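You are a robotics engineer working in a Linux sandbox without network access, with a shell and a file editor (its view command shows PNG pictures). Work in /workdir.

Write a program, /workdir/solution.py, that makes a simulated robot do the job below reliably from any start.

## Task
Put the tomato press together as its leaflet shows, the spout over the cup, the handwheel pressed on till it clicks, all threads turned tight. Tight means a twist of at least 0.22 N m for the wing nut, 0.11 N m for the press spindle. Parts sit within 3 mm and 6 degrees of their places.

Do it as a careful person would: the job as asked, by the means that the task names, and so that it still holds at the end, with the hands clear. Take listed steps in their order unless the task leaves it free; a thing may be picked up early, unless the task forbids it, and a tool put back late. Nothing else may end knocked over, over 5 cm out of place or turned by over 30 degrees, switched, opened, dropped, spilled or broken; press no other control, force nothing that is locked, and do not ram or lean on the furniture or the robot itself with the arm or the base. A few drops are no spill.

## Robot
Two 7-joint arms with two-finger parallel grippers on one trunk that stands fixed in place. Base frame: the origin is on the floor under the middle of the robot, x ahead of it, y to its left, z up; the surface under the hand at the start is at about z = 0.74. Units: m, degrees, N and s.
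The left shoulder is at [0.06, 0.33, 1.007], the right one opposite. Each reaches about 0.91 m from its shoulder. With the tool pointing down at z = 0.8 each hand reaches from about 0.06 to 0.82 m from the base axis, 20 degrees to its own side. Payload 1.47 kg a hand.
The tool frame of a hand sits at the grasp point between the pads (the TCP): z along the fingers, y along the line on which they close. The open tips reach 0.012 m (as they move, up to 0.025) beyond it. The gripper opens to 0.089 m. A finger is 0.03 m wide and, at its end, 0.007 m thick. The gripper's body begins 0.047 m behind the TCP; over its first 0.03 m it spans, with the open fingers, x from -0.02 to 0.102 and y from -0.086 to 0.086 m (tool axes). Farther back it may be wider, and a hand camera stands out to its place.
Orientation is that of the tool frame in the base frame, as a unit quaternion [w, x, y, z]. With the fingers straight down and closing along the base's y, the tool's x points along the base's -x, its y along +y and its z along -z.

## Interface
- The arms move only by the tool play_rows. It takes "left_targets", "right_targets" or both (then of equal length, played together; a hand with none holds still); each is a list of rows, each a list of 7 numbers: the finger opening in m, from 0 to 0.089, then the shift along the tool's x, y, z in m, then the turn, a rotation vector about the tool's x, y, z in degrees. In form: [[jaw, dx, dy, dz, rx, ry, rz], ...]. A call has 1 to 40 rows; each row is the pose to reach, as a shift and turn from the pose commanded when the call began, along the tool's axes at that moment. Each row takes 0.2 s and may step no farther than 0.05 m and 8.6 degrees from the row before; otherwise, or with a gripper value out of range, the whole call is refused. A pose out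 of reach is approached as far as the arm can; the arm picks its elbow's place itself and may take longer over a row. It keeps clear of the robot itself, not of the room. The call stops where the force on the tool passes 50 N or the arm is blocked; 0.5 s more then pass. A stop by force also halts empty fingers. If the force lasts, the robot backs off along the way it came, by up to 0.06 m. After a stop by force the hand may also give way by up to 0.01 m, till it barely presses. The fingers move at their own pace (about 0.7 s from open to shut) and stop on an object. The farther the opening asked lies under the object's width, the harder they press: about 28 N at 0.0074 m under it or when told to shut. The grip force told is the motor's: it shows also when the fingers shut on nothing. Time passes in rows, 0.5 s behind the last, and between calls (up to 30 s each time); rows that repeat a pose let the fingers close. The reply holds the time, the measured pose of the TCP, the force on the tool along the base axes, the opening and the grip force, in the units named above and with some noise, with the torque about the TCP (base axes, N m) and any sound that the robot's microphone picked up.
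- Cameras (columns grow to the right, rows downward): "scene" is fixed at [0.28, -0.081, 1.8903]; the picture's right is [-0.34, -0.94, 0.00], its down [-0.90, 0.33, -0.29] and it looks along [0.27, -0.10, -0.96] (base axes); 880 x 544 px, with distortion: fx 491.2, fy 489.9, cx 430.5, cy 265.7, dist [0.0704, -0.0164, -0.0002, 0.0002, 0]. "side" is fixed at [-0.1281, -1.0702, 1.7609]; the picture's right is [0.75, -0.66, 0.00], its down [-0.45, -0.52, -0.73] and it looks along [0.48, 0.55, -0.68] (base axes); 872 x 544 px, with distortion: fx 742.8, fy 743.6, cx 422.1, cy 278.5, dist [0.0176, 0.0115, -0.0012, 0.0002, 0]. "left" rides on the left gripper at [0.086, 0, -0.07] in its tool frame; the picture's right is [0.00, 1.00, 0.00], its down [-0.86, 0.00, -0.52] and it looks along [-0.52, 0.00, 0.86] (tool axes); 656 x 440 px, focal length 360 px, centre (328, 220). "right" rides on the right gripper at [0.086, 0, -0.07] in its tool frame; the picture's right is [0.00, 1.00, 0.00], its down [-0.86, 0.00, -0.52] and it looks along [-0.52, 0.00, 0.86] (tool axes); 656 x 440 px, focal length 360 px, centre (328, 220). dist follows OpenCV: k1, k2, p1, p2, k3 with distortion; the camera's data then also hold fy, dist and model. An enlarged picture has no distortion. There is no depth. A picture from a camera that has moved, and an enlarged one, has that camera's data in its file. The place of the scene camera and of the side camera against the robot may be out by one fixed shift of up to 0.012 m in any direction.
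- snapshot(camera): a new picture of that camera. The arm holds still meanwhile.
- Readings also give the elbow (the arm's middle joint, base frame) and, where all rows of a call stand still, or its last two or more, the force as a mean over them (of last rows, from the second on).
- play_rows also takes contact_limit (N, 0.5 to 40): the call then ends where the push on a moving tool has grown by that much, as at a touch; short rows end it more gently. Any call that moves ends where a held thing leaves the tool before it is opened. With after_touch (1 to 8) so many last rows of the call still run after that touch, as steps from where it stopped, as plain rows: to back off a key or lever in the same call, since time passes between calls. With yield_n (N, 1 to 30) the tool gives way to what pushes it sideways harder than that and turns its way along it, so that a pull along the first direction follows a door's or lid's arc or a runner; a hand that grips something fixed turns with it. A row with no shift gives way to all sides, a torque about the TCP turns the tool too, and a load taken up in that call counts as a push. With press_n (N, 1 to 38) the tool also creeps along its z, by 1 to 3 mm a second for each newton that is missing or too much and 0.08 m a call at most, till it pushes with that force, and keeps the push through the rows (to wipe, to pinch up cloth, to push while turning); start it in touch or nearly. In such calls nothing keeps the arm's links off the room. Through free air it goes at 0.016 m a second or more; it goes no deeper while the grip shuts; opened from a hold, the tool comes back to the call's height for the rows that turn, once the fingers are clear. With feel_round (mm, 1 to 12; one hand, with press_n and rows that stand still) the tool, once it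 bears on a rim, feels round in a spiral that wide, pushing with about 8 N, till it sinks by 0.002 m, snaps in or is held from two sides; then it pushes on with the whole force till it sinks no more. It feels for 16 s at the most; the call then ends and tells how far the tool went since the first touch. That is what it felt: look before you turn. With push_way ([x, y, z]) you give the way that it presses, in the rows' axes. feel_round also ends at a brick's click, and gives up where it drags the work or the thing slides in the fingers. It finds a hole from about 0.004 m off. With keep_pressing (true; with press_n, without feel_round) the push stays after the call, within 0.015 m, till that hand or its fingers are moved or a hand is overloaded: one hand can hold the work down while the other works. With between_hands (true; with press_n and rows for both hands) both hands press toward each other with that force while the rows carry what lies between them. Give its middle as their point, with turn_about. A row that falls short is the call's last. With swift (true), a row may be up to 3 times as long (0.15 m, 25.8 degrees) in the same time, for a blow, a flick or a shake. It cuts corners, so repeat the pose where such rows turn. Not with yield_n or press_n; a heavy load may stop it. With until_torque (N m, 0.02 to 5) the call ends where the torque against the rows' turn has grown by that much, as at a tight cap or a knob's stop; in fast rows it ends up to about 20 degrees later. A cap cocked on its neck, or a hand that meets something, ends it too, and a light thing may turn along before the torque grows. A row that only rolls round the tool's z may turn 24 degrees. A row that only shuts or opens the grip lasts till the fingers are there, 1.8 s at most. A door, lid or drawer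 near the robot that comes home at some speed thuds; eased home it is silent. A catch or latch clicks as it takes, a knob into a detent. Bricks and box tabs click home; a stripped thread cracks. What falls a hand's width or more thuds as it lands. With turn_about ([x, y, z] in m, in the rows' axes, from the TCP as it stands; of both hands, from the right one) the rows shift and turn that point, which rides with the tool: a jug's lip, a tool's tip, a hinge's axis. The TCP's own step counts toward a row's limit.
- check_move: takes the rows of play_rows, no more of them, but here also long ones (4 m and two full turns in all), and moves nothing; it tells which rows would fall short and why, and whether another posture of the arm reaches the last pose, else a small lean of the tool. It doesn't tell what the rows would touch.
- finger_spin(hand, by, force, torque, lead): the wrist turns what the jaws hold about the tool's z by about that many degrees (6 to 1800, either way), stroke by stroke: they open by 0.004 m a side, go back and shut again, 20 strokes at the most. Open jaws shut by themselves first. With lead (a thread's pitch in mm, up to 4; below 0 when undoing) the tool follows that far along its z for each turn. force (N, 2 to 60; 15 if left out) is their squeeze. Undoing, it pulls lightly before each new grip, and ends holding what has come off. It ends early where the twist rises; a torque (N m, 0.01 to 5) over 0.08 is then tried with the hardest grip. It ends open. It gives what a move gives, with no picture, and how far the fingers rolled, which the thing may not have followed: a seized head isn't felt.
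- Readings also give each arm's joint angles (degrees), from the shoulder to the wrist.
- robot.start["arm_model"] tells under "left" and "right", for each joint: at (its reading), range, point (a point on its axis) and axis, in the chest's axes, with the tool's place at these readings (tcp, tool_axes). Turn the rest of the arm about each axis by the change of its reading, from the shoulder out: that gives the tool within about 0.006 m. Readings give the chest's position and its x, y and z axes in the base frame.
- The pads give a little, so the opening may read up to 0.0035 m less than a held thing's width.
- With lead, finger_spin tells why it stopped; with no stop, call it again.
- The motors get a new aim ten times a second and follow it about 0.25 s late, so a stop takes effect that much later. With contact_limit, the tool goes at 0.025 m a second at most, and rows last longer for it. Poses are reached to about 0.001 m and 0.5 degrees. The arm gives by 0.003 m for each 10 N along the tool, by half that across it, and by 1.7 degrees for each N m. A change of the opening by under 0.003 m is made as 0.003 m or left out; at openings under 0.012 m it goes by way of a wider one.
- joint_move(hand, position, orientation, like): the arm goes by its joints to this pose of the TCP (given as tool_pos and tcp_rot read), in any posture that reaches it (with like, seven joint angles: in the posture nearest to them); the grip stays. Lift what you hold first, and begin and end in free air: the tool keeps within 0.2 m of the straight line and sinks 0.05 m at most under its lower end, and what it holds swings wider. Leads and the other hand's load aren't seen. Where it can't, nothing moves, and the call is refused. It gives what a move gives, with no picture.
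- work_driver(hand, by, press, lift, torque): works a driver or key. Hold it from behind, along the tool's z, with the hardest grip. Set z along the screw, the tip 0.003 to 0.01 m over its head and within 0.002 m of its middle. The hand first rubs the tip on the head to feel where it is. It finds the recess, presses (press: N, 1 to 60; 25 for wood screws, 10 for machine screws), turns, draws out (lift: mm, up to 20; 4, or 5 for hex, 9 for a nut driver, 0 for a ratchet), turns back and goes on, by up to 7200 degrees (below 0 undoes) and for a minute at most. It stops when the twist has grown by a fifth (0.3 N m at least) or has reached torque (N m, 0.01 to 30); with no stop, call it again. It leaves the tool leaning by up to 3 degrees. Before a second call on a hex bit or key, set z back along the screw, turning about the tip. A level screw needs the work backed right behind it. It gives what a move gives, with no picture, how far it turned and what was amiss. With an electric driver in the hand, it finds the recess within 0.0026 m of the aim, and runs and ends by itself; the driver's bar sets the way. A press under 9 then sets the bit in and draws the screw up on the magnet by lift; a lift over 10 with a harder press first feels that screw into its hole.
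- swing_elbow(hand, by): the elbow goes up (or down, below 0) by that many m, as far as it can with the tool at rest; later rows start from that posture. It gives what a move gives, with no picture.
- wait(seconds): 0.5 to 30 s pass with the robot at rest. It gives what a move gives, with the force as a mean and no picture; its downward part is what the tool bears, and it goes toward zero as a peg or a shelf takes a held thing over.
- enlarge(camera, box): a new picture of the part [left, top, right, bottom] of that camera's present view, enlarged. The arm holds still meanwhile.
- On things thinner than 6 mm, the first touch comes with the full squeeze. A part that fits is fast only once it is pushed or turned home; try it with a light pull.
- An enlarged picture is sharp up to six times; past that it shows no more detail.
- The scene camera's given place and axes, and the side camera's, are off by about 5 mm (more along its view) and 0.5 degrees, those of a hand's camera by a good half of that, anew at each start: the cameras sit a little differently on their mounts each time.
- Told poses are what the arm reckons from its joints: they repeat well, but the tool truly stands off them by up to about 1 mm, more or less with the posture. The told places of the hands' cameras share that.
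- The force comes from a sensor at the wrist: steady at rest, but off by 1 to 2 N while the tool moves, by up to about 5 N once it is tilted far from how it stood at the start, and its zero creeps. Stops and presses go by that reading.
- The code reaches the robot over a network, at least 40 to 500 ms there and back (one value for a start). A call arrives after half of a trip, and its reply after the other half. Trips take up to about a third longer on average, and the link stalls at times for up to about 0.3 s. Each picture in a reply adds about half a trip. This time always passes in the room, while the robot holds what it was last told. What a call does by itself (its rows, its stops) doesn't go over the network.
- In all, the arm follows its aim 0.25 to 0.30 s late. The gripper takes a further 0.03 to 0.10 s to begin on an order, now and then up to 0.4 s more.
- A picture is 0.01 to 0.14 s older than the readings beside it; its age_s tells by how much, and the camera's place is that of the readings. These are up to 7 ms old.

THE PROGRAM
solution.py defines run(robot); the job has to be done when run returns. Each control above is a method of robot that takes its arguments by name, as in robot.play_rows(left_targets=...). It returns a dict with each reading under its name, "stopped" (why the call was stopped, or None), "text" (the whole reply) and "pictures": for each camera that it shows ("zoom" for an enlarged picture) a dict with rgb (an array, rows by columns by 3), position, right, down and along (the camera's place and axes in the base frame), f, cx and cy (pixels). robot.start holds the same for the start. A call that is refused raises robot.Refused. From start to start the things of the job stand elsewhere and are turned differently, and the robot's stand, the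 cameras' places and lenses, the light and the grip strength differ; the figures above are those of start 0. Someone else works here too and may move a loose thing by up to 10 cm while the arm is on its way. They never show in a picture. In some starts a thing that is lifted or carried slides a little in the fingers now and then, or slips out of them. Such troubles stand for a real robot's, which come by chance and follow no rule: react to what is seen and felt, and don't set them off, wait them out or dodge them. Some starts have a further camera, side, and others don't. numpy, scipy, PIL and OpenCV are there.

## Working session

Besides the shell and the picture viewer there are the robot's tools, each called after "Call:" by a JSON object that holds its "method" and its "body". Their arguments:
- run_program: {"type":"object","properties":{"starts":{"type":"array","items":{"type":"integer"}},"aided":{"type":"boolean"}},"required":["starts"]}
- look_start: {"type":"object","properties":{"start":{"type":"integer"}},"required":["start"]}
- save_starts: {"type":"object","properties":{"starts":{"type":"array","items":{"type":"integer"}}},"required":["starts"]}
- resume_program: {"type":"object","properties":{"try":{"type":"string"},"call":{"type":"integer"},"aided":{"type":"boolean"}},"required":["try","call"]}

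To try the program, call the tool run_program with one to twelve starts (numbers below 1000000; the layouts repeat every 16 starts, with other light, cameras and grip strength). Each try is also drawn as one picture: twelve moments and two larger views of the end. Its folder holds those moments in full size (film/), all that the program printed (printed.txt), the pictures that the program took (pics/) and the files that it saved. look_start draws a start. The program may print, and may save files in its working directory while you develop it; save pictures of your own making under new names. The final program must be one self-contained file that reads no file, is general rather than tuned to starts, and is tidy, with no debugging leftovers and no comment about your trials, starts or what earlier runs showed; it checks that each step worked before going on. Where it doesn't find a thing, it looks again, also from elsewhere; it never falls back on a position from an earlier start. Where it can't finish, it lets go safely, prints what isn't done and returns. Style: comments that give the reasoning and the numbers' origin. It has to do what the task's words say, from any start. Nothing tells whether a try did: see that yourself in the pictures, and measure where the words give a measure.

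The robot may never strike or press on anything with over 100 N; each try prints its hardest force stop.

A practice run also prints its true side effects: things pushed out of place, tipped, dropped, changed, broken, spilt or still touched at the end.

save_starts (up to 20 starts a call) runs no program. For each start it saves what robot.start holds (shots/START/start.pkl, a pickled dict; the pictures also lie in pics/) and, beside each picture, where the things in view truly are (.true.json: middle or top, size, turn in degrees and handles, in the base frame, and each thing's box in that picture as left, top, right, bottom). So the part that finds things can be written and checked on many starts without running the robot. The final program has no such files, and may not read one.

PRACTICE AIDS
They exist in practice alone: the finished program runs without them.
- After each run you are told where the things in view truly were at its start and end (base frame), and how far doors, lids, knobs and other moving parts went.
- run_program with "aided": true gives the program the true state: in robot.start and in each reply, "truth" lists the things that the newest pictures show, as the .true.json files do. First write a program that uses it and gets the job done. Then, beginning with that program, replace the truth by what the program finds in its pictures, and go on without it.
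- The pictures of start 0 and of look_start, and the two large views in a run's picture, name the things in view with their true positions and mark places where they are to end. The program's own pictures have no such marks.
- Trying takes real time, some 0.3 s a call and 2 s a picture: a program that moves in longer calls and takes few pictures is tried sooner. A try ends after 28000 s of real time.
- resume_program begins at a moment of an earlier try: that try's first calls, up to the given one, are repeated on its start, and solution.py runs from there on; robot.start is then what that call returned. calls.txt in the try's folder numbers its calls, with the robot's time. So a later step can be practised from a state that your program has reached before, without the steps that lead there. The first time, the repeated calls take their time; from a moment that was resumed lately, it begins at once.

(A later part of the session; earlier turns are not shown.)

```bash
cd /workdir; ls; ls dev; ls -d */ | head -50
```

```text
dev
pics
runs
shots
solution.py
src
start0
tab.py
tab.txt
__pycache__
build.sh
corr0_right.npy
dr.sh
ds.py
e1.py
e2.py
e3.py
e4.py
e5.py
e6.py
e9.py
ed.py
f1.py
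f2.py
f3.py
final.sh
final_037.py
fix24.pkl
h1.py
h2.py
harness.py
i1.py
i2.py
kin.py
kin0.py
lg.sh
lib0.py
m1.py
m2.py
mc.py
mem.py
mont.py
off.py
p.py
q.py
src_025
src_030
src_035
src_037
sum.sh
t1.py
t2.py
t20.py
t21.py
t22.py
t23.py
t24.py
t25.py
t26.py
t27.py
t28.py
t29.py
t3.py
t30.py
t4.py
t5.py
t6.py
t7.py
t8.py
t9.py
tools.py
truth.py
v.py
x1.py
x10.py
x11.py
x12.py
x2.py
x3.py
x4.py
x5.py
x6.py
x7.py
x8.py
x9.py
dev/
pics/
runs/
shots/
src/
start0/
```

```bash
cd /workdir; cat dev/x12.py; cat src/f_hand.py
```

```text
# washer: from the rack onto the table, then picked with the tips by either hand
def experiment(job, robot, st):
    log('idle', [h.squeeze for h in job.hands])
    part = next(p for p in job.parts if p.kind is WASHER)
    job.locate(part)
    obstacles = Obstacles(job.others(part), SURROUNDINGS)
    takes = ways_to_take(job.hands, part, WASHER.grips, obstacles)
    for _, spot in free_spots(WASHER, np.eye(4), obstacles):
        if min(h.reach_left(spot @ WASHER.grips[0].tool) for h in job.hands) > 40 and (move := completed(takes, WASHER, [raised(spot, 6)], LIFT, obstacles)): break
    move.goal = raised(move.goal, -6); job.make_room_for(move.hand)
    log('first', move.hand.side, move.grip.skims, move.goal[:3, 3])
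    job.take(move, part); job.put_aside(move, part)
    for side, tilt in ((1, 0), (1, 0), (1, 12), (1, 24), (0, 0), (0, 0), (0, 12), (0, 24)):
        hand = job.hands[side]
        try:
            if not job.locate(part): log('LOST'); return
            grips = [g for g in WASHER.grips if g.skims and abs(180 - lean_of(g.tool) - tilt) < 1]
            takes = ways_to_take([hand], part, grips, Obstacles(job.others(part), SURROUNDINGS))
            log('VAR', hand.side, tilt, len(takes))
            if not takes: continue
            move = takes[0]; job.make_room_for(hand)
            if not job.take(move, part): continue
            a = hand.pose
            hand.travel(hand.within_reach(shifted(a, (0, 150 * hand.sign, 200))), job.obstacles(part))
            log('  carried', hand.opening, hand.squeeze)
            job.set_down(hand, part, move.start)
            log('  OK')
        except Trouble as e:
            log('  FAIL', e); job.recover()
# ---------------------------------------------------------------------------------------------
# One arm: its moves and its pictures.
# ---------------------------------------------------------------------------------------------
OPEN = 89.0
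IDLE_SQUEEZE = 1.0    # jaws that press on nothing read up to 0.5 N
CLUTTER_TOP = 150.0   # over all that lies loose: a tube in the rack ends at 126
SWING_HEIGHT = 360.0  # a move by the joints may sink by 50 mm, and the highest thing, the leaflet, ends at 286


class Trouble(Exception):
    """Something did not go as planned; the message says what was seen or felt."""


class FellShort(Trouble):
    """An arm has not got to where it was sent."""


def between(start, end, pace):
    """Poses along a straight line, `pace` mm and 7.5 degrees apart at most (a row may turn by 8.6)."""
    step = inv(start) @ end
    count = int(np.ceil(max(norm(step[:3, 3]) / pace, norm(turn_vector(step)) / 7.5, 0.5)))
    return [start @ pose(step[:3, 3] * k / count, turn_vector(step) * k / count) for k in range(1, count + 1)]


def aimed_at(point, distance, turn, above_axis=0.0):
    """The tool pose with this orientation that has `point` in the picture's middle, or so many degrees over it."""
    ray = pose(turn=(above_axis, 0, 0))[:3, 2]
    return shifted(pose(turn=turn[:3, :3]), point - turn[:3, :3] @ apply(CAMERA_MOUNT, distance * ray))


class Hand:
    """One arm with its gripper and camera. Its poses are in the world frame."""

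    def __init__(self, robot, side):
        self.robot, self.side = robot, side
        self.sign = 1 if side == 'left' else -1
        self.to_world = np.eye(4)       # from the frame that this arm's readings are in
        self.mount_error = np.eye(4)    # from the camera's true pose to its told one
        self.table_colour = np.zeros(3)
        self.jaws = OPEN                # the opening asked for
        self.load = np.zeros((0, 4))    # what it holds, as balls in the tool frame
        self.heard = ''                 # the sounds told in its replies
        self.mishaps = []               # poses at which a grip or a fit has failed
        picture = robot.start['pictures'][side]
        self.focal, self.size = picture['f'], np.array(picture['rgb'].shape[1::-1])
        self.read(robot.start)

    def read(self, reply):
        def reading(name):
            return np.array(reply[f'{self.side}_{name}'], float)

        self.told = pose(from_metres(reading('tool_pos')), Rotation.from_quat(np.roll(reading('tcp_rot'), -1)).as_matrix())
        self.joints, self.opening = reading('joint angles'), float(reading('width')) * 1000
        self.force, self.torque = reading('ft_force'), reading('ft_torque')
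        self.squeeze = float(reading('gripper_force'))
        self.heard += str(reply.get('heard', ''))
        self.reply = reply  #DBG
        return reply.get('stopped')

    @property
    def pose(self):
        return self.to_world @ self.told

    @property
    def shoulder(self):
        return apply(self.to_world, SHOULDERS[self.side])

    @property
    def home(self):
        """Out to its own side, off the table and out of the other arm's way."""
        return self.to_world @ shifted(tool_turn(50 * self.sign), (250, 560 * self.sign, 360))

    def reach_left(self, tool):
        return reach_left(self.side, inv(self.to_world) @ tool)

    def posture(self, tool):
        return posture(self.side, inv(self.to_world) @ tool)

    def bearing(self, point):
        return heading(point - self.shoulder)

    def twist(self, tool):
        """About what the last joint has to turn by; it ends at 175, where the camera faces the shoulder."""
        return wrap(heading(tool[:3, 1]) + 90 - self.bearing(tool[:3, 3]))

    def mishaps_at(self, tool):
        changes = [inv(mishap) @ tool for mishap in self.mishaps]
        return sum(norm(change[:3, 3]) < 20 and norm(turn_vector(change)) < 25 for change in changes)

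    def arm_balls(self, joints):
        return placed_balls(self.to_world, arm_balls(self.side, joints))

    def balls(self):
        return np.vstack([gripper_balls(round(self.opening), round(tip_length(self.opening))), self.load])

    def within_reach(self, tool, slack=10):
        """The pose, drawn toward the shoulder till the arm has that much stretch left."""
        for _ in range(20):
            missing = slack - self.reach_left(tool)
            if missing > 0.1:
                tool = shifted(tool, -missing * direction(self.bearing(tool[:3, 3])))
        return tool

    def over(self, tips, opening, roll=0.0):
        """The pose with the finger tips at this point and the fingers down, rolled clockwise by `roll`.
        At the top of the press the arm is at full stretch, and may have to lean them out by a few degrees."""
        for lean in np.arange(0, 20, 0.5):
            tool = pose(tips + 4 * UP) @ tool_turn(self.bearing(tips), lean) @ upright(z=4 - tip_length(opening), yaw=roll)
            if self.reach_left(tool) > 6:
                break
        return tool

    def play(self, rows, **options):
        """Play rows of (shift, turn) along the tool's axes. Returns why the robot stopped, or None."""
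        rows = [[self.jaws / 1000, *np.divide(row[:3], 1000), *row[3:]] for row in rows]
        stopped = self.read(self.robot.play_rows(**{f'{self.side}_targets': np.array(rows).tolist()}, **options))
        if stopped and 'changed by' not in stopped and 'torque' not in stopped: log('STOP', stopped[:200], self.force)  #DBG
        if stopped and 'left the tool' in stopped:
            log(stopped[:80], 'of', len(rows), 'at', self.pose[:3, 3].round())  #DBG
            raise Trouble(f'the part slipped out of the {self.side} hand')
        return stopped

    def rest(self, rows, **options):
        return self.play(np.zeros((rows, 6)), **options)

    def pushing(self, force, way=-UP):
        """The options that keep up a push, by default straight down."""
        return dict(press_n=force, push_way=(way @ self.pose[:3, :3]).tolist())

    def holds(self, width):
        """The pads give by up to 3.5 mm; on nothing the jaws close by all the 8 mm that they are told to."""
        return self.squeeze > IDLE_SQUEEZE and max(1.5, width - 4) < self.opening < width + 3

    def move(self, *goals, pace=40, hold=0, **options):
        """Go straight from pose to pose, `pace` mm a row, and rest for `hold` rows.

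        Rows count from the pose last commanded. Reckoning them from the measured pose instead takes
        out whatever the arm has sagged or stuck by."""
        poses = [step for a, b in zip((self.pose, *goals), goals) for step in between(a, b, pace)] + [goals[-1]] * hold
        for first in range(0, len(poses), 22):   # so a call turns by less than half a turn
            if first and norm((self.pose - poses[first - 1])[:3, 3]) > 9:
                raise FellShort(f'the {self.side} arm fell short of its path')
            steps = inv(self.pose) @ np.array(poses[first:first + 22])
            stopped = self.play([(*step[:3, 3], *turn_vector(step)) for step in steps], **options)
            if stopped:
                return stopped
        return None

    def go(self, *goals, **how):
        """A move through free air, where any stop is trouble."""
        stopped = self.move(*goals, **how)
        if stopped:
            raise Trouble(f'the {self.side} arm stopped: {stopped}')

    def settle(self, goal, pace=10, within=0.35):
        """Get to a pose nearby as exactly as the joints' friction lets it: to about 0.3 mm."""
        for _ in range(3):
            self.go(goal, pace=pace, hold=2)
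            miss = inv(goal) @ self.pose
            if max(norm(miss[:3, 3]), 1.4 * norm(turn_vector(miss))) < within:
                return
        if norm(miss[:3, 3]) > 2.5:
            raise Trouble(f'the {self.side} arm stays {norm(miss[:3, 3]):.0f} mm off its aim')

    def roll(self, angle, pace=22.5, **options):
        """Roll clockwise about the tool's axis; such rows may turn by 24 degrees."""
        angles = np.linspace(0, angle, int(abs(angle) / (pace + 0.1)) + 2)[1:]
        return self.play([(0, 0, 0, 0, 0, each) for each in (*angles, angle)], **options)

    def tighten(self, torque):
        """Roll on by up to 48 degrees, till the torque reads this much. Under load single readings
        scatter by 0.06 N m, so a high one is checked against three more."""
        for _ in range(16):
            self.roll(3)
            readings = [self.torque[2]]
            while np.mean(readings) > torque:
                if len(readings) == 4:
                    log('  tightened', readings)  #DBG
                    return True
                self.rest(1)
                readings.append(self.torque[2])
            log('  tighten', readings)  #DBG
        return False

    def set_jaws(self, opening):
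        self.jaws = float(np.clip(opening, 0, OPEN))
        self.rest(2)

    def nip(self, width):
        """Close on a part at the very finger tips, where the full squeeze would pop it out. Between 1 and 2 mm
        under its width the squeeze rises from next to nothing to 18 N. So fine a change is only made from farther open."""
        gap = self.jaws
        for under in (1, 1.2, 1.4, 1.7, 2):
            self.set_jaws(gap)
            self.set_jaws(width - under)
            log(f'   nip {under} opening {self.opening:.1f} G {self.squeeze}')  #DBG
            if self.squeeze > 2.5 * IDLE_SQUEEZE:
                return

    def loosen(self):
        """Let go of whatever the jaws squeeze."""
        if self.squeeze > IDLE_SQUEEZE or self.jaws < self.opening - 1:
            self.set_jaws(self.opening + RELEASE)

    def swing_to(self, goal):
        """Go by the joints, into the posture that the plans assume."""
        told, joints = inv(self.to_world) @ goal, self.posture(goal)
        self.read(self.robot.joint_move(
            hand=self.side, position=((told[:3, 3] + TABLE_Z * UP) / 1000).tolist(), like=joints.tolist(),
            orientation=np.roll(Rotation.from_matrix(told[:3, :3]).as_quat(), 1).tolist()))

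    def mind_elbow(self, goal, obstacles):
        """Rows let the elbow drift aside. Raise it if the forearm would then come close to something at `goal`."""
        balls = placed_balls(pose((goal - self.pose)[:3, 3]), self.arm_balls(self.joints))
        if obstacles.clearance(balls) < 35:
            self.read(self.robot.swing_elbow(hand=self.side, by=0.15))
            log(f'  elbow {obstacles.clearance(balls):.0f} ->', obstacles.clearance(placed_balls(pose((goal - self.pose)[:3, 3]), self.arm_balls(self.joints))), self.joints, self.posture(self.pose))  #DBG

    def arc(self, start, end, pace):
        """Poses from one to the other that circle the shoulder and keep the last joint off its end."""
        def polar(tool):
            offset = tool[:3, 3] - self.shoulder
            local = upright(yaw=-heading(offset)) @ tool
            swing = unit(np.cross(-UP, local[:3, 2])) * (180 - lean_of(local))
            return np.array([heading(offset), norm(offset[:2]), offset[2], yaw_of(pose(turn=-swing) @ local), *swing])

        a, b = polar(start), polar(end)
        change = b - a
        length = np.hypot(np.radians(change[0]) * max(a[1], b[1]), norm(change[1:3]))
        count = int(np.ceil(max(length / pace, (abs(change[0] + change[3]) + norm(change[4:])) / 7, 0.5)))
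        return [pose(self.shoulder) @ upright(yaw=p[0]) @ pose((p[1], 0, p[2]), p[4:]) @ tool_turn(p[3])
                for p in np.linspace(a, b, count + 1)[1:]]

    def route(self, goal, obstacles):
        """Up, across and down to `goal`, at the lowest height that passes everything by 25 mm."""
        start, balls, pace = self.pose, self.balls(), 30 if len(self.load) else 38
        ends = [placed_balls(tool, balls) for tool in (start, goal)]
        floor = max(start[2, 3], goal[2, 3])
        if norm((goal - start)[:2, 3]) > 100:
            # Things may have been moved since they were seen, so long ways lead over all of them.
            floor = max(floor, *(CLUTTER_TOP + tool[2, 3] - end[:, 2].min() for tool, end in zip((start, goal), ends)))
        slack = min(10, self.reach_left(start), self.reach_left(goal))
        paths = []
        for height in np.arange(floor, floor + 300, 25):
            corners = [start, *(raised(tool, height - tool[2, 3]) for tool in (start, goal)), goal]
            path = [self.within_reach(tool, slack) for a, b in zip(corners, corners[1:]) if not np.allclose(a, b)
                    for tool in self.arc(a, b, pace)]
            lack = 0.0
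            for tool in path:
                # Straight over either end the way is as free as the end itself, however tight that is.
                here = placed_balls(tool, balls)
                margin = min(25, *(norm((here - end)[:, :2]).max() - 3 for end in ends))
                if margin > 0:
                    joints = self.posture(tool)
                    here = here if joints is None else np.vstack([here, self.arm_balls(joints)])
                    lack = max(lack, margin / 2 + max(margin - 12.5, 0) - obstacles.clearance(here))
            paths.append((lack, path))
            if not lack:
                break
        lack, path = min(paths, key=lambda entry: entry[0])
        if lack > 20:
            raise Trouble(f'there is no free way for the {self.side} arm')
        self.lack = lack  #DBG
        return (*path, goal)

    def unwind(self, goal, obstacles):
        """Rise, and go by the joints to a pose high up on the way to `goal`."""
        height = SWING_HEIGHT + max(0, (self.pose[2, 3] - placed_balls(self.pose, self.load)[:, 2]).max(initial=0))
        self.go(*self.route(self.within_reach(raised(self.pose, max(0, height - self.pose[2, 3]))), obstacles))
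        bearing, distance = self.bearing(goal[:3, 3]), norm((goal[:3, 3] - self.shoulder)[:2])
        place = (*(self.shoulder + max(distance, 350) * direction(bearing))[:2], height)
        log('  unwind', self.joints.round())  #DBG
        with contextlib.suppress(self.robot.Refused):   # if the joints find no way, rows may still do
            self.swing_to(self.within_reach(shifted(tool_turn(bearing), place), 50))

    def travel(self, goal, obstacles, feel=False):
        """Go to `goal`. With `feel` it goes slowly and stops at a touch, in case a thing has been put in its way.

        Where two joints line up, rows wind them against each other. That lays the elbow aside and ends at a
        joint's stop, so it is undone in time, if possible while the hand is empty, or else once it has come to that."""
        wound = max(abs(self.joints[2]), abs(self.joints[4]) - 30) > (100 if len(self.load) else 50)
        for unwinding in (wound, True):
            if unwinding:
                self.unwind(goal, obstacles)
            with contextlib.suppress(FellShort):
                self.go(*self.route(goal, obstacles), hold=1, **(dict(contact_limit=8) if feel else {}))
                log(f'  travel {self.side} {goal[:3, 3].round()} lack {self.lack:.0f} miss {(self.pose - goal)[:3, 3].round(1)} slack {self.reach_left(goal):.0f} elbow {forward(self.side, self.joints)[0][2, 3]:.0f}/{0 if self.posture(goal) is None else forward(self.side, self.posture(goal))[0][2, 3]:.0f} armroom {obstacles.clearance(self.arm_balls(self.joints)):.0f} q {self.joints.round().astype(int)}')  #DBG
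                if norm((self.pose - goal)[:3, 3]) < 12:
                    return
            log('  SHORT', self.joints.round())  #DBG
        raise FellShort(f'the {self.side} arm fell short of its goal')

    def picture(self, box=None):
        if box is None:
            return View(self.robot.snapshot(camera=self.side)['pictures'][self.side], self)
        return View(self.robot.enlarge(camera=self.side, box=[int(edge) for edge in box])['pictures']['zoom'], self)

    def close_up(self, points, margin):
        """An enlarged picture of these points and `margin` mm round them; past 6 times it gains nothing."""
        local = apply(inv(self.pose @ CAMERA_MOUNT), points)
        depth = np.maximum(local[:, 2:], 20)
        low, high = (np.clip((local[:, :2] + side * margin) / depth * self.focal + self.size / 2, 0, self.size)
                     for side in (-1, 1))
        low, high = low.min(0), high.max(0)
        size = self.size * np.clip(((high - low) / self.size).max(), 1 / 6, 1)
        corner = np.clip((low + high - size) / 2, 0, self.size - size)
        return self.picture([*corner, *(corner + size)])

    def quarters(self):
        """The whole view in four enlarged pictures, which overlap so that no rim is lost on a seam."""
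        size = 0.54 * self.size
        corners = np.array([(0, 0), (1, 0), (0, 1), (1, 1)]) * (self.size - size)
        return [self.picture([*corner, *(corner + size)]) for corner in corners]
```

```bash
cd /workdir; cat src/h_job.py
```

```text
# ---------------------------------------------------------------------------------------------
# The job.
# ---------------------------------------------------------------------------------------------
@dataclass
class Thread:
    pitch: float
    torque: float    # the twist aimed for in N m: twice what counts as tight, since the reading chatters
    hold: float      # the finger tips' height over the part's origin while they turn it,
    width: float     # what they hold there,
    gap: float       # and the opening that clears the part on the way back


@dataclass
class Step:
    kind: Kind
    place: tuple      # where the part's origin comes to rest when it is lowered
    entry: float      # how far over that place it first meets what takes it
    push: float       # the force that counts as a touch: more would turn the part in an off-centre grip
    drop: float = 0   # it is let go this much higher, where the fingers would otherwise touch down first
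    thread: Thread = None


# The leaflet's order. Heights follow from the parts' sizes, stacked on the pedestal or the base plate.
STEPS = (
    Step(CUP, (RING_X, 0, 12), 4, 3), Step(SIEVE, (RING_X, 0, 56), 14, 3, 8),
    Step(PAN, (0, 0, 80), ROD_TOP - 80, 2), Step(TRAY, (0, 0, 84), 4, 2), Step(BASKET, (0, 0, 88), 13, 2),
    Step(PLATE, (0, 0, 88), 71, 4), Step(PAD, (0, 0, 164), 7, 6),
    *(Step(TUBE, (0, y, 84), ROD_TOP - 84, 6) for y in (ROD_Y, -ROD_Y)),
    Step(BEAM, (0, 0, 188), ROD_TOP - 188, 4),
    *(Step(WASHER, (0, y, BEAM_TOP), ROD_TOP - BEAM_TOP, 3, 5.5) for y in (ROD_Y, -ROD_Y)),
    *(Step(NUT, (0, y, 213.5), 1, 4, thread=Thread(1.5, 0.44, 13.2, 4, 52)) for y in (ROD_Y, -ROD_Y)),
    Step(SPINDLE, (0, 0, 202.5), 2, 4, thread=Thread(4, 0.22, 45.5, 30, 40)), Step(WHEEL, (0, 0, 239.7), 12, 3))
THREAD_TURNS = 5                        # from where nut or spindle takes to where it seats: 7.5 and 20 mm
RUBS = (1.0, 1.0, 1.6, 1.6, 2.4, 3.2)   # radii of the circles that search for a hole; parts have about 1 mm of play
TRIES = 6                               # for each step
MOST_SLIDE = 20                         # a part that slides farther drops out of the deepest grip


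def about_pads(hand, motion):
    """A motion about the middle of the pads' grip, 8 mm behind the tips, in the tool frame."""
    centre = upright(z=tip_length(hand.opening) - 8)
    return centre @ motion @ inv(centre)


def fit_held(view, kind, tool, held):
    """The pose of a held part in the tool frame as this picture shows it, and how far it has slid down.

    The pads fix it sideways, better than a picture can; only a thin wall lets it sag that way.
    Changes within the picture's error, 2 mm or 2 degrees, are ignored."""
    fits, found = [], np.zeros(6)

    def held_for(x):
        return about_pads(view.hand, pose(x[:3] - (start + x[3]) * tool[2, :3], (x[4], x[5], 0))) @ held

    def frame_for(x):
        found[:] = x
        return tool @ held_for(x)

    for start in range(0, MOST_SLIDE + 1, 4):
        _, share = fit([view], kind.all_edges, frame_for, (0.6, 0.5, 0.6, 3, 4 if view.opening < 10 else 0.1, 4),
                       (3, 2, 1.2, 0.7, 0.4))
        slide = start + found[3]
        changed = abs(slide) > 2 or norm(found[4:]) > 2
        fits.append((share - 0.1 * (abs(slide) > 2), held_for(found * (1, 0, 1, 1, 1, 1)) if changed else held, slide))
        log(f'     start {start} share {share:.2f} slide {slide:.1f} x {found.round(1)}')  #DBG
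    return max(fits, key=lambda entry: entry[0])[1:]


class Job(Bench):
    def __init__(self, robot):
        super().__init__(robot)
        self.troubles = (Trouble, robot.Refused)
        self.in_hand = None   # the move under way and its part
        self.gripped = None   # that part's pose in the tool frame when it was taken,
        self.held = None      # and as last seen
        self.attempt = 0      # how many tries of the present step have failed

    def take(self, move, part):
        """Grip and lift a part that has just been measured. Tells whether it still was there."""
        hand, grip, kind = move.hand, move.grip, part.kind
        part.pose = move.start
        hand.set_jaws(grip.gap)
        hand.travel(raised(part.pose @ grip.tool, LIFT), self.obstacles(), feel=True)
        hand.go(hand.pose, hold=1)
        # A last look from just above, where the camera's own errors count least.
        view = hand.close_up(apply(part.pose, kind.edges_at(part.pose)[:, :3]), 5)
        frame, share = fit_resting([view], kind, part.pose, (2, 1.2, 0.7, 0.4))
        log(f'  low look share {share:.2f} shift {(frame - part.pose)[:3, 3].round(1)}')  #DBG
        shot(view, kind, frame, 'low')  #DBG
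        if share < 0.25 or norm((frame - part.pose)[:3, 3]) > 3:
            hand.go(hand.within_reach(raised(hand.pose, LIFT), 2), pace=15)   # the jaws may open wide only up here
            return False
        part.pose, tool = frame, frame @ grip.tool
        tool = meddle(self, move, part, tool)  #DBG
        hand.mind_elbow(tool, self.obstacles())
        hand.settle(raised(tool, LIFT))
        if hand.move(raised(tool, 2), pace=3, contact_limit=4):
            hand.mishaps.append(tool)
            raise Trouble(f'the fingers met something on their way to the {kind.name}')
        if grip.skims:   # feel for the top that the part lies on
            hand.move(raised(tool, -4), pace=0.6, contact_limit=2)
            log(f'  skim at {(hand.pose - tool)[:3, 3].round(1)} F {hand.force}')  #DBG
            part.pose = raised(part.pose, (hand.pose - tool)[2, 3] + 1.5)
            tool = part.pose @ grip.tool
        else:
            hand.settle(tool)
        miss = (inv(tool) @ hand.pose)[:3, 3] * (1, 0, 1)   # along y the jaws draw the part to their middle
        if grip.skims:
            hand.nip(grip.width)
        else:
            hand.set_jaws(grip.width - 8)   # 7.4 mm under the width gives the full squeeze
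        log(f'  gripped {hand.opening:.1f} G {hand.reply[hand.side + "_gripper_force"]} (want {grip.width}) miss {miss.round(1)} force {hand.force.round(1)}')  #DBG
        if not hand.holds(grip.width):
            hand.mishaps.append(tool)
            opening = hand.opening
            hand.set_jaws(grip.gap)
            raise Trouble(f'the jaws closed to {opening:.0f} mm on the {kind.name}')
        self.held = pose(-miss) @ inv(grip.tool)
        if grip.final:   # the pads also set the part square to themselves
            askew = np.degrees(np.arcsin(self.held[1, 2])) * np.sign(self.held[2, 2])
            self.held = about_pads(hand, pose(turn=(askew, 0, 0))) @ self.held
        self.gripped, self.in_hand = self.held, (move, part)
        hand.load = placed_balls(self.held, kind.outline)
        if not move.drag:
            shift = self.way_out(hand, part)
            if shift.any():
                log('  sidestep', shift.round(1))  #DBG
                hand.go(raised(tool, 5), raised(shifted(tool, shift), 5), pace=3)
                move.start = shifted(move.start, shift)
            hand.go(raised(shifted(tool, shift), LIFT), pace=5)
            if self.measure_held(hand, part) > 3 + self.attempt:
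                raise Trouble(f'the {kind.name} has slid too far in the fingers to be carried')
        return True

    def way_out(self, hand, part):
        """The pan overhangs what lies beside the press. Returns the shift, if any, that a part just
        gripped has to make at 5 mm off the table, so as to rise past the press with 6 mm to spare."""
        low, balls, around = raised(hand.pose, 5), hand.balls(), self.obstacles(part)
        press = Obstacles([other for other in self.parts if other.mounted and other.kind in LOOSE_KINDS], SURROUNDINGS)

        def room(obstacles, start, way):
            return obstacles.clearance(np.vstack([placed_balls(tool, balls) for tool in between(start, shifted(start, way), 4)]))

        def merit(shift):
            return min(6, room(press, shifted(low, shift), ROD_TOP * UP)) - norm(shift) / 10

        shifts = [0 * UP]
        if merit(0 * UP) < 5:
            least = min(3, room(around, low, 0 * UP)) - 0.5
            shifts += [shift for shift in (step * direction(angle) for step in (6, 12, 22, 35) for angle in range(0, 360, 45))
                       if room(around, low, shift) > least and hand.reach_left(shifted(low, shift + LIFT * UP)) > 2]
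        return max(shifts, key=merit)

    def measure_held(self, hand, part):
        """See whether the part has slid or swung in the fingers, and tell by how much it has slid."""
        kind = part.kind
        hand.go(hand.pose, hold=1)
        if not hand.holds(self.in_hand[0].grip.width):
            raise Trouble(f'the {kind.name} is no longer in the fingers')
        points = apply(hand.pose @ self.held, kind.all_edges[:, :3])
        view = hand.close_up(np.vstack([points, points - MOST_SLIDE * UP]), 5)
        note('held', kind=kind.name, held=self.gripped, pose=hand.pose, opening=hand.opening)  #DBG
        self.held, slide = fit_held(view, kind, hand.pose, self.gripped)
        log(f'  held slide {slide:.1f} width {hand.opening:.1f} F {hand.force.round(1)}')  #DBG
        shot(view, kind, hand.pose @ self.held, 'held')  #DBG
        hand.load = placed_balls(self.held, kind.outline)
        part.pose = hand.pose @ self.held
        return slide

    def carry(self, hand, part, goal):
        """Bring the part to `goal`. As far as the arm reaches, it first stops higher, in case the part has slid."""
        tool = goal @ inv(self.held)
        rise = next((rise for rise in (15, 10, 5) if hand.reach_left(raised(tool, rise)) > 2), 0)
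        hand.travel(raised(tool, rise), self.obstacles(part))
        self.measure_held(hand, part)

    def height_over(self, hand, goal):
        return (hand.pose @ self.held - goal)[2, 3]

    def let_go(self, hand, part):
        part.pose = hand.pose @ self.held
        hand.load, self.in_hand, self.held = hand.load[:0], None, None
        hand.set_jaws(hand.opening + RELEASE)
        hand.go(hand.within_reach(raised(hand.pose, LIFT), 2), pace=8)

    def set_down(self, hand, part, spot):
        self.carry(hand, part, raised(spot, LIFT - 15))
        hand.settle(raised(spot, LIFT - 15) @ inv(self.held), within=0.6)
        hand.move(raised(spot, -4) @ inv(self.held), pace=1.5, contact_limit=2)
        log(f'  set down at {self.height_over(hand, spot):.1f}')  #DBG
        self.let_go(hand, part)
        part.pose = spot

    def insert(self, hand, part, step, goal):
        """Lower the held part onto its mate and down to its seat.

        It may land on a rim, or on the ledge where a rod's thread ends. Then it is rubbed round in
        growing circles under a light push till it sinks, and the aim gives way to the side force."""
        self.carry(hand, part, raised(goal, step.entry + 10))
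        hand.mind_elbow(goal @ inv(self.held), self.obstacles(part))
        aim, rubs, last = goal, 0, np.inf
        hand.settle(raised(aim, step.entry + 3) @ inv(self.held))
        # The height is known to about 2 mm, but a washer's ledge lies only 1.5 mm over where it is let go.
        free, low_enough = hand.force, step.drop + 1 if step.drop else 2.2
        for _ in range(20):
            heights = [self.height_over(hand, goal)]
            while heights[-1] > (step.drop or -3):
                # The arm stops 0.3 s late, so rows are short wherever a touch is to be expected.
                heights.append(heights[-1] - (4 if step.drop + 12 < heights[-1] < step.entry - 17 else 1.2))
            hand.move(*(raised(aim, height) @ inv(self.held) for height in heights), contact_limit=step.push)
            height = self.height_over(hand, goal)
            log(f'  down -> {(hand.pose @ self.held - goal)[:3, 3].round(1)} entry {step.entry:.1f} F {(hand.force - free).round(1)}')  #DBG
            # Before any rubbing, a picture tells whether it only seems high because it has slid in the fingers.
            if height > low_enough and last == np.inf:
                self.measure_held(hand, part)
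                height = self.height_over(hand, goal)
            if height < low_enough:
                return
            rubs = rubs + 1 if height > last - 1.5 else 0
            if rubs == len(RUBS):
                break
            last, radius = min(last, height), RUBS[rubs]
            # The arm gives 0.6 mm for each newton. The turn lets either end of a part with two holes find its rod.
            pressed = raised(aim, height - 0.6 * step.push)
            circle = [shifted(pressed, radius * direction(a)) @ upright(yaw=np.degrees(radius / ROD_Y) * direction(a / 1.5)[1])
                      for a in range(0, 765, 45)]
            hand.move(*(frame @ inv(self.held) for frame in (pressed, *circle, pressed)), hold=2, contact_limit=15)
            side = (hand.force - free) * (1, 1, 0)
            aim = shifted(aim, (hand.pose @ self.held - aim)[:3, 3] * (1, 1, 0) * (norm(side) > 1.5) + side / 8)
            log(f'  rub {radius} -> {(hand.pose @ self.held - goal)[:3, 3].round(1)} F {(hand.force - free).round(1)} aim {(aim - goal)[:2, 3].round(1)}')  #DBG
        hand.mishaps.append(goal @ inv(self.gripped))
        hand.move(raised(aim, step.entry + 10) @ inv(self.held), pace=4)
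        raise Trouble(f'the {part.kind.name} stops {height:.0f} mm over its seat')

    def turning_range(self, hand, part, goal):
        """How far the held part can be turned either way about its axis at `goal`, to 60 degrees."""
        obstacles, limits = self.obstacles(part), []
        for way in (1, -1):
            for angle in range(0, 61, 5):
                tool = goal @ upright(yaw=way * (angle + 5)) @ inv(self.held)
                joints = hand.posture(tool) if hand.reach_left(raised(tool, 12)) > 3 else None
                if joints is None or abs(hand.twist(tool)) > 150 or obstacles.clearance(hand.arm_balls(joints)) < 10 \
                        or obstacles.clearance(placed_balls(tool, gripper_balls(OPEN // 2, tip_length(OPEN // 2)))) < 2:
                    break
            limits.append(way * angle)
        return limits

    def start_thread(self, hand, part, step, goal):
        """Set a threaded part on and give it its first turn in the grip that it came in. Returns its pose."""
        first, last = self.turning_range(hand, part, goal)
        log(f'  turning range {first} {last}')  #DBG
        for _ in range(3):
            self.insert(hand, part, step, goal @ upright(yaw=first))
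            start = hand.pose @ self.held
            hand.move(*(start @ upright(yaw=-angle) @ inv(self.held) for angle in range(0, first - last + 1, 5)), hold=2,
                      **hand.pushing(step.push))
            height = self.height_over(hand, goal)
            log(f'  turned {(hand.pose @ self.held - goal)[:3, 3].round(1)} F {hand.force} T {hand.torque}')  #DBG
            hand.rest(4, **hand.pushing(step.push, UP))
            log(f'  pulled {(hand.pose @ self.held - goal)[:3, 3].round(1)} F {hand.force} T {hand.torque}')  #DBG
            if self.height_over(hand, goal) < height + 2:   # a light pull does not lift it: the thread has taken
                return raised(goal, step.thread.pitch * (last - first) / 360) @ upright(yaw=last)
        raise Trouble(f'the thread of the {part.kind.name} does not take')

    def screw_home(self, part, step):
        """Run a started thread down in half turns, with the fingers along its axis, and tighten it."""
        thread, hand = step.thread, self.nearer_hand(part)
        if not self.sits(hand, part, part.pose):
            raise Trouble(f'the {part.kind.name} is not on its thread')

        def tool(above=0.0):
            return hand.over((*step.place[:2], part.pose[2, 3] + thread.hold + above), thread.width, roll)

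        def turn_left():
            return 360 * (THREAD_TURNS + (part.pose[2, 3] - step.place[2]) / thread.pitch)

        # Strokes end a quarter turn past the middle of the wrist's range, which leaves room to tighten.
        roll = (hand.bearing(part.middle) - yaw_of(part.pose) + 90) % 180 - 90 if part.kind.repeat else -90
        hand.jaws = thread.gap
        hand.travel(tool(25), self.obstacles())
        log(f'  screw {hand.side} lean {180 - lean_of(tool()):.1f} roll {roll:.0f}')  #DBG
        tight = False
        while not tight and turn_left() > -400:
            hand.settle(tool(), pace=5, within=0.6)
            start, zero = hand.pose, hand.torque[2]
            hand.set_jaws(thread.width - 8)
            if not hand.holds(thread.width):
                raise Trouble(f'the jaws closed to {hand.opening:.0f} mm on the {part.kind.name}')
            # A free thread takes 0.04 N m. The stop comes 0.3 s late, so the stroke that may meet the seat is slow.
            stopped = hand.roll(90 - roll, 22.5 if turn_left() > 250 else 8, until_torque=0.1, **hand.pushing(3))
            log(f'  stroke left {turn_left():.0f} z {start[2, 3]:.1f} -> {hand.pose[2, 3]:.1f} w {hand.opening:.1f} F {hand.force} T {hand.torque} {stopped and stopped[:60]}')  #DBG
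            tight = stopped and hand.tighten(zero + thread.torque)
            stroke = (yaw_of(inv(start) @ hand.pose) + 30) % 360 - 30
            part.pose = part.pose @ upright(z=-thread.pitch * stroke / 360, yaw=-stroke)
            hand.set_jaws(thread.gap)
            if not tight:
                back = 180 * round((roll + stroke) / 180 + 0.1)   # wings look the same after half a turn
                hand.roll(-back)
                roll += stroke - back
        hand.go(hand.within_reach(raised(hand.pose, 25)), pace=8)
        log(f'  tight {tight} left {turn_left():.0f}')  #DBG
        if not tight or turn_left() > 300:
            raise Trouble(f'the {part.kind.name} ' + ('binds before it seats' if tight else 'does not come tight'))

    def press_home(self, part):
        """Press on the handwheel's hub with the shut fingers, harder and harder till it snaps on."""
        hand, top = self.nearer_hand(part), apply(part.pose, WHEEL_TOP * UP)

        def snapped():
            return any(word in each.heard for each in self.hands for word in ('snap', 'click'))

        hand.jaws = 0.0
        hand.travel(hand.over(top + 15 * UP, 0), self.obstacles())
        hand.settle(hand.over(top + 4 * UP, 0), within=0.6)
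        if not hand.move(hand.over(top - 4 * UP, 0), pace=1.2, contact_limit=3):
            raise Trouble('the fingers do not feel the handwheel')
        log(f'  press {hand.side} lean {180 - lean_of(hand.pose):.1f} at {hand.pose[:3, 3]}')  #DBG
        for force in (15, 25, 32, 38):
            hand.rest(10, **hand.pushing(force))
            log(f'  pressed {hand.pose[:3, 3]} F {hand.force} {hand.heard}')  #DBG
            if snapped():
                break
        # press_n ends at 38 N. Plain rows add about 1 N for each mm, and the robot stops them at 50 N.
        for _ in range(8):
            if snapped() or norm(hand.force) > 46 or hand.move(raised(hand.pose, -1.5), hold=2):
                break
            log(f'  pressed more {hand.pose[:3, 3]} F {hand.force} {hand.heard}')  #DBG
        hand.rest(10, **hand.pushing(1))   # eases off; the arm's aim lies far under the wheel by now
        hand.go(hand.over(top + 25 * UP, 0), pace=8)
        if not snapped():
            raise Trouble('the handwheel has not clicked')

    def put_aside(self, move, part):
        if move.drag:
            # The gripped end rides 3 mm up, so that the fingers stay off the table.
            path = [raised(frame, 3) @ move.grip.tool for frame in trailing(move, *move.drag)]
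            move.hand.go(raised(move.hand.pose, 3), *path, pace=8)
            self.let_go(move.hand, part)
            part.pose = move.goal
        else:
            self.set_down(move.hand, part, move.goal)

    def choose(self, kind, goal):
        """The part of this kind to go on with, freshly measured. It may have slipped right into its place."""
        for afresh in (False, True):
            if afresh:
                self.take_stock(doubted=kind)
            loose = [part for part in self.parts if part.kind is kind and not part.mounted]
            if loose:
                part = min(loose, key=lambda part: norm((part.pose - goal)[:2, 3] * (0.3, 1)))
                if norm((part.middle - goal[:3, 3])[:2]) < 30:
                    part.pose = goal
                if part.pose is goal and self.sits(self.nearer_hand(part), part, goal, 0.5) or self.locate(part):
                    return part
        raise Trouble(f'the {kind.name} is nowhere to be seen')

    def mount(self, step):
        """Fetch a part and put it in its place; a thread is only started. Returns the part."""
        kind, goal = step.kind, upright(*step.place)
        goals = [raised(goal, step.drop) @ upright(yaw=yaw) for yaw in (range(0, 180, 15) if kind is NUT else (0,))]
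        for hand in self.hands:
            hand.heard = ''
        for _ in range(6):
            part = self.choose(kind, goal)
            if part.mounted:
                return part
            move = plan_next(self.hands, part, goals, step.entry - step.drop + 10, self.others(part))
            if move is None:
                raise Trouble(f'neither hand finds a way to take the {kind.name}')
            log(f' plan {kind.name} {move.hand.side} cost {move.cost:.1f} tilt {180 - lean_of(move.start @ move.grip.tool):.0f}/{180 - lean_of(move.goal @ move.grip.tool):.0f} at {move.grip.tool[:3, 3].round()} goal {move.goal[:3, 3].round()} lean {lean_of(move.goal):.0f}')  #DBG
            self.make_room_for(move.hand)
            if not self.take(move, part):
                continue
            if move.aside:
                self.put_aside(move, part)
                continue
            goal = raised(move.goal, -step.drop)
            if step.thread:
                goal = self.start_thread(move.hand, part, step, goal)
            else:
                self.insert(move.hand, part, step, goal)
            self.let_go(move.hand, part)
            if not self.sits(move.hand, part, goal):
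                raise Trouble(f'the {kind.name} is not seen in its place')
            return part
        raise Trouble(f'the {kind.name} does not come to lie so that it can be mounted')

    def recover(self):
        """After trouble: free the hands and check the base. A part that has slipped out is first looked for straight below."""
        for hand in self.hands:
            hand.rest(2)
            if not len(hand.load):
                hand.loosen()
                hand.move(hand.within_reach(raised(hand.pose, LIFT), 2), pace=8)
        if self.in_hand:
            move, part = self.in_hand
            if move.hand.holds(move.grip.width) and not move.drag:
                self.set_down(move.hand, part, move.start)
            else:
                self.let_go(move.hand, part)
                on_beam = self.obstacles(part).clearance(np.array([(*part.middle[:2], BEAM_TOP, 0)])) < 3
                part.pose = shifted(move.start, (part.middle - apply(move.start, part.kind.middle)) * (1, 1, 0))
                part.pose = raised(part.pose, on_beam * (BEAM_TOP - part.kind.foot(part.pose)[2]))
        if len(self.parts) > 1:
            self.follow_base()

    def persist(self, action, *arguments):
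        """Do something, and after any trouble tidy up and try again."""
        for self.attempt in range(TRIES):
            try:
                if self.attempt:
                    self.recover()
                return action(*arguments)
            except self.troubles as trouble:
                log('TROUBLE', trouble); save(self, f't{_N[0]}')  #DBG
                print(f'Trouble: {trouble}.')
        raise Trouble(f'{TRIES} tries have failed')

    def do(self, step):
        part = self.persist(self.mount, step)
        if step.thread:
            self.persist(self.screw_home, part, step)
        if step.kind is WHEEL:
            self.persist(self.press_home, part)

    def withdraw(self):
        """Put down what may still be in a hand, and take both hands away."""
        if self.in_hand:
            move, part = self.in_hand
            with contextlib.suppress(*self.troubles):
                self.set_down(move.hand, part, move.start)
        for hand in self.hands:
            with contextlib.suppress(*self.troubles):
                hand.loosen()
                self.park(hand)


def run(robot):
    job, left = Job(robot), list(STEPS)
    try:
        job.persist(job.get_bearings)
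        while left:
            save(job, len(STEPS) - len(left))  #DBG
            job.do(left[0])
            left.pop(0)
        print('The press is put together.')
    except Trouble as trouble:
        print(f'Giving up: {trouble}. Not done: {", ".join(step.kind.name for step in left)}.')
    job.withdraw()
```

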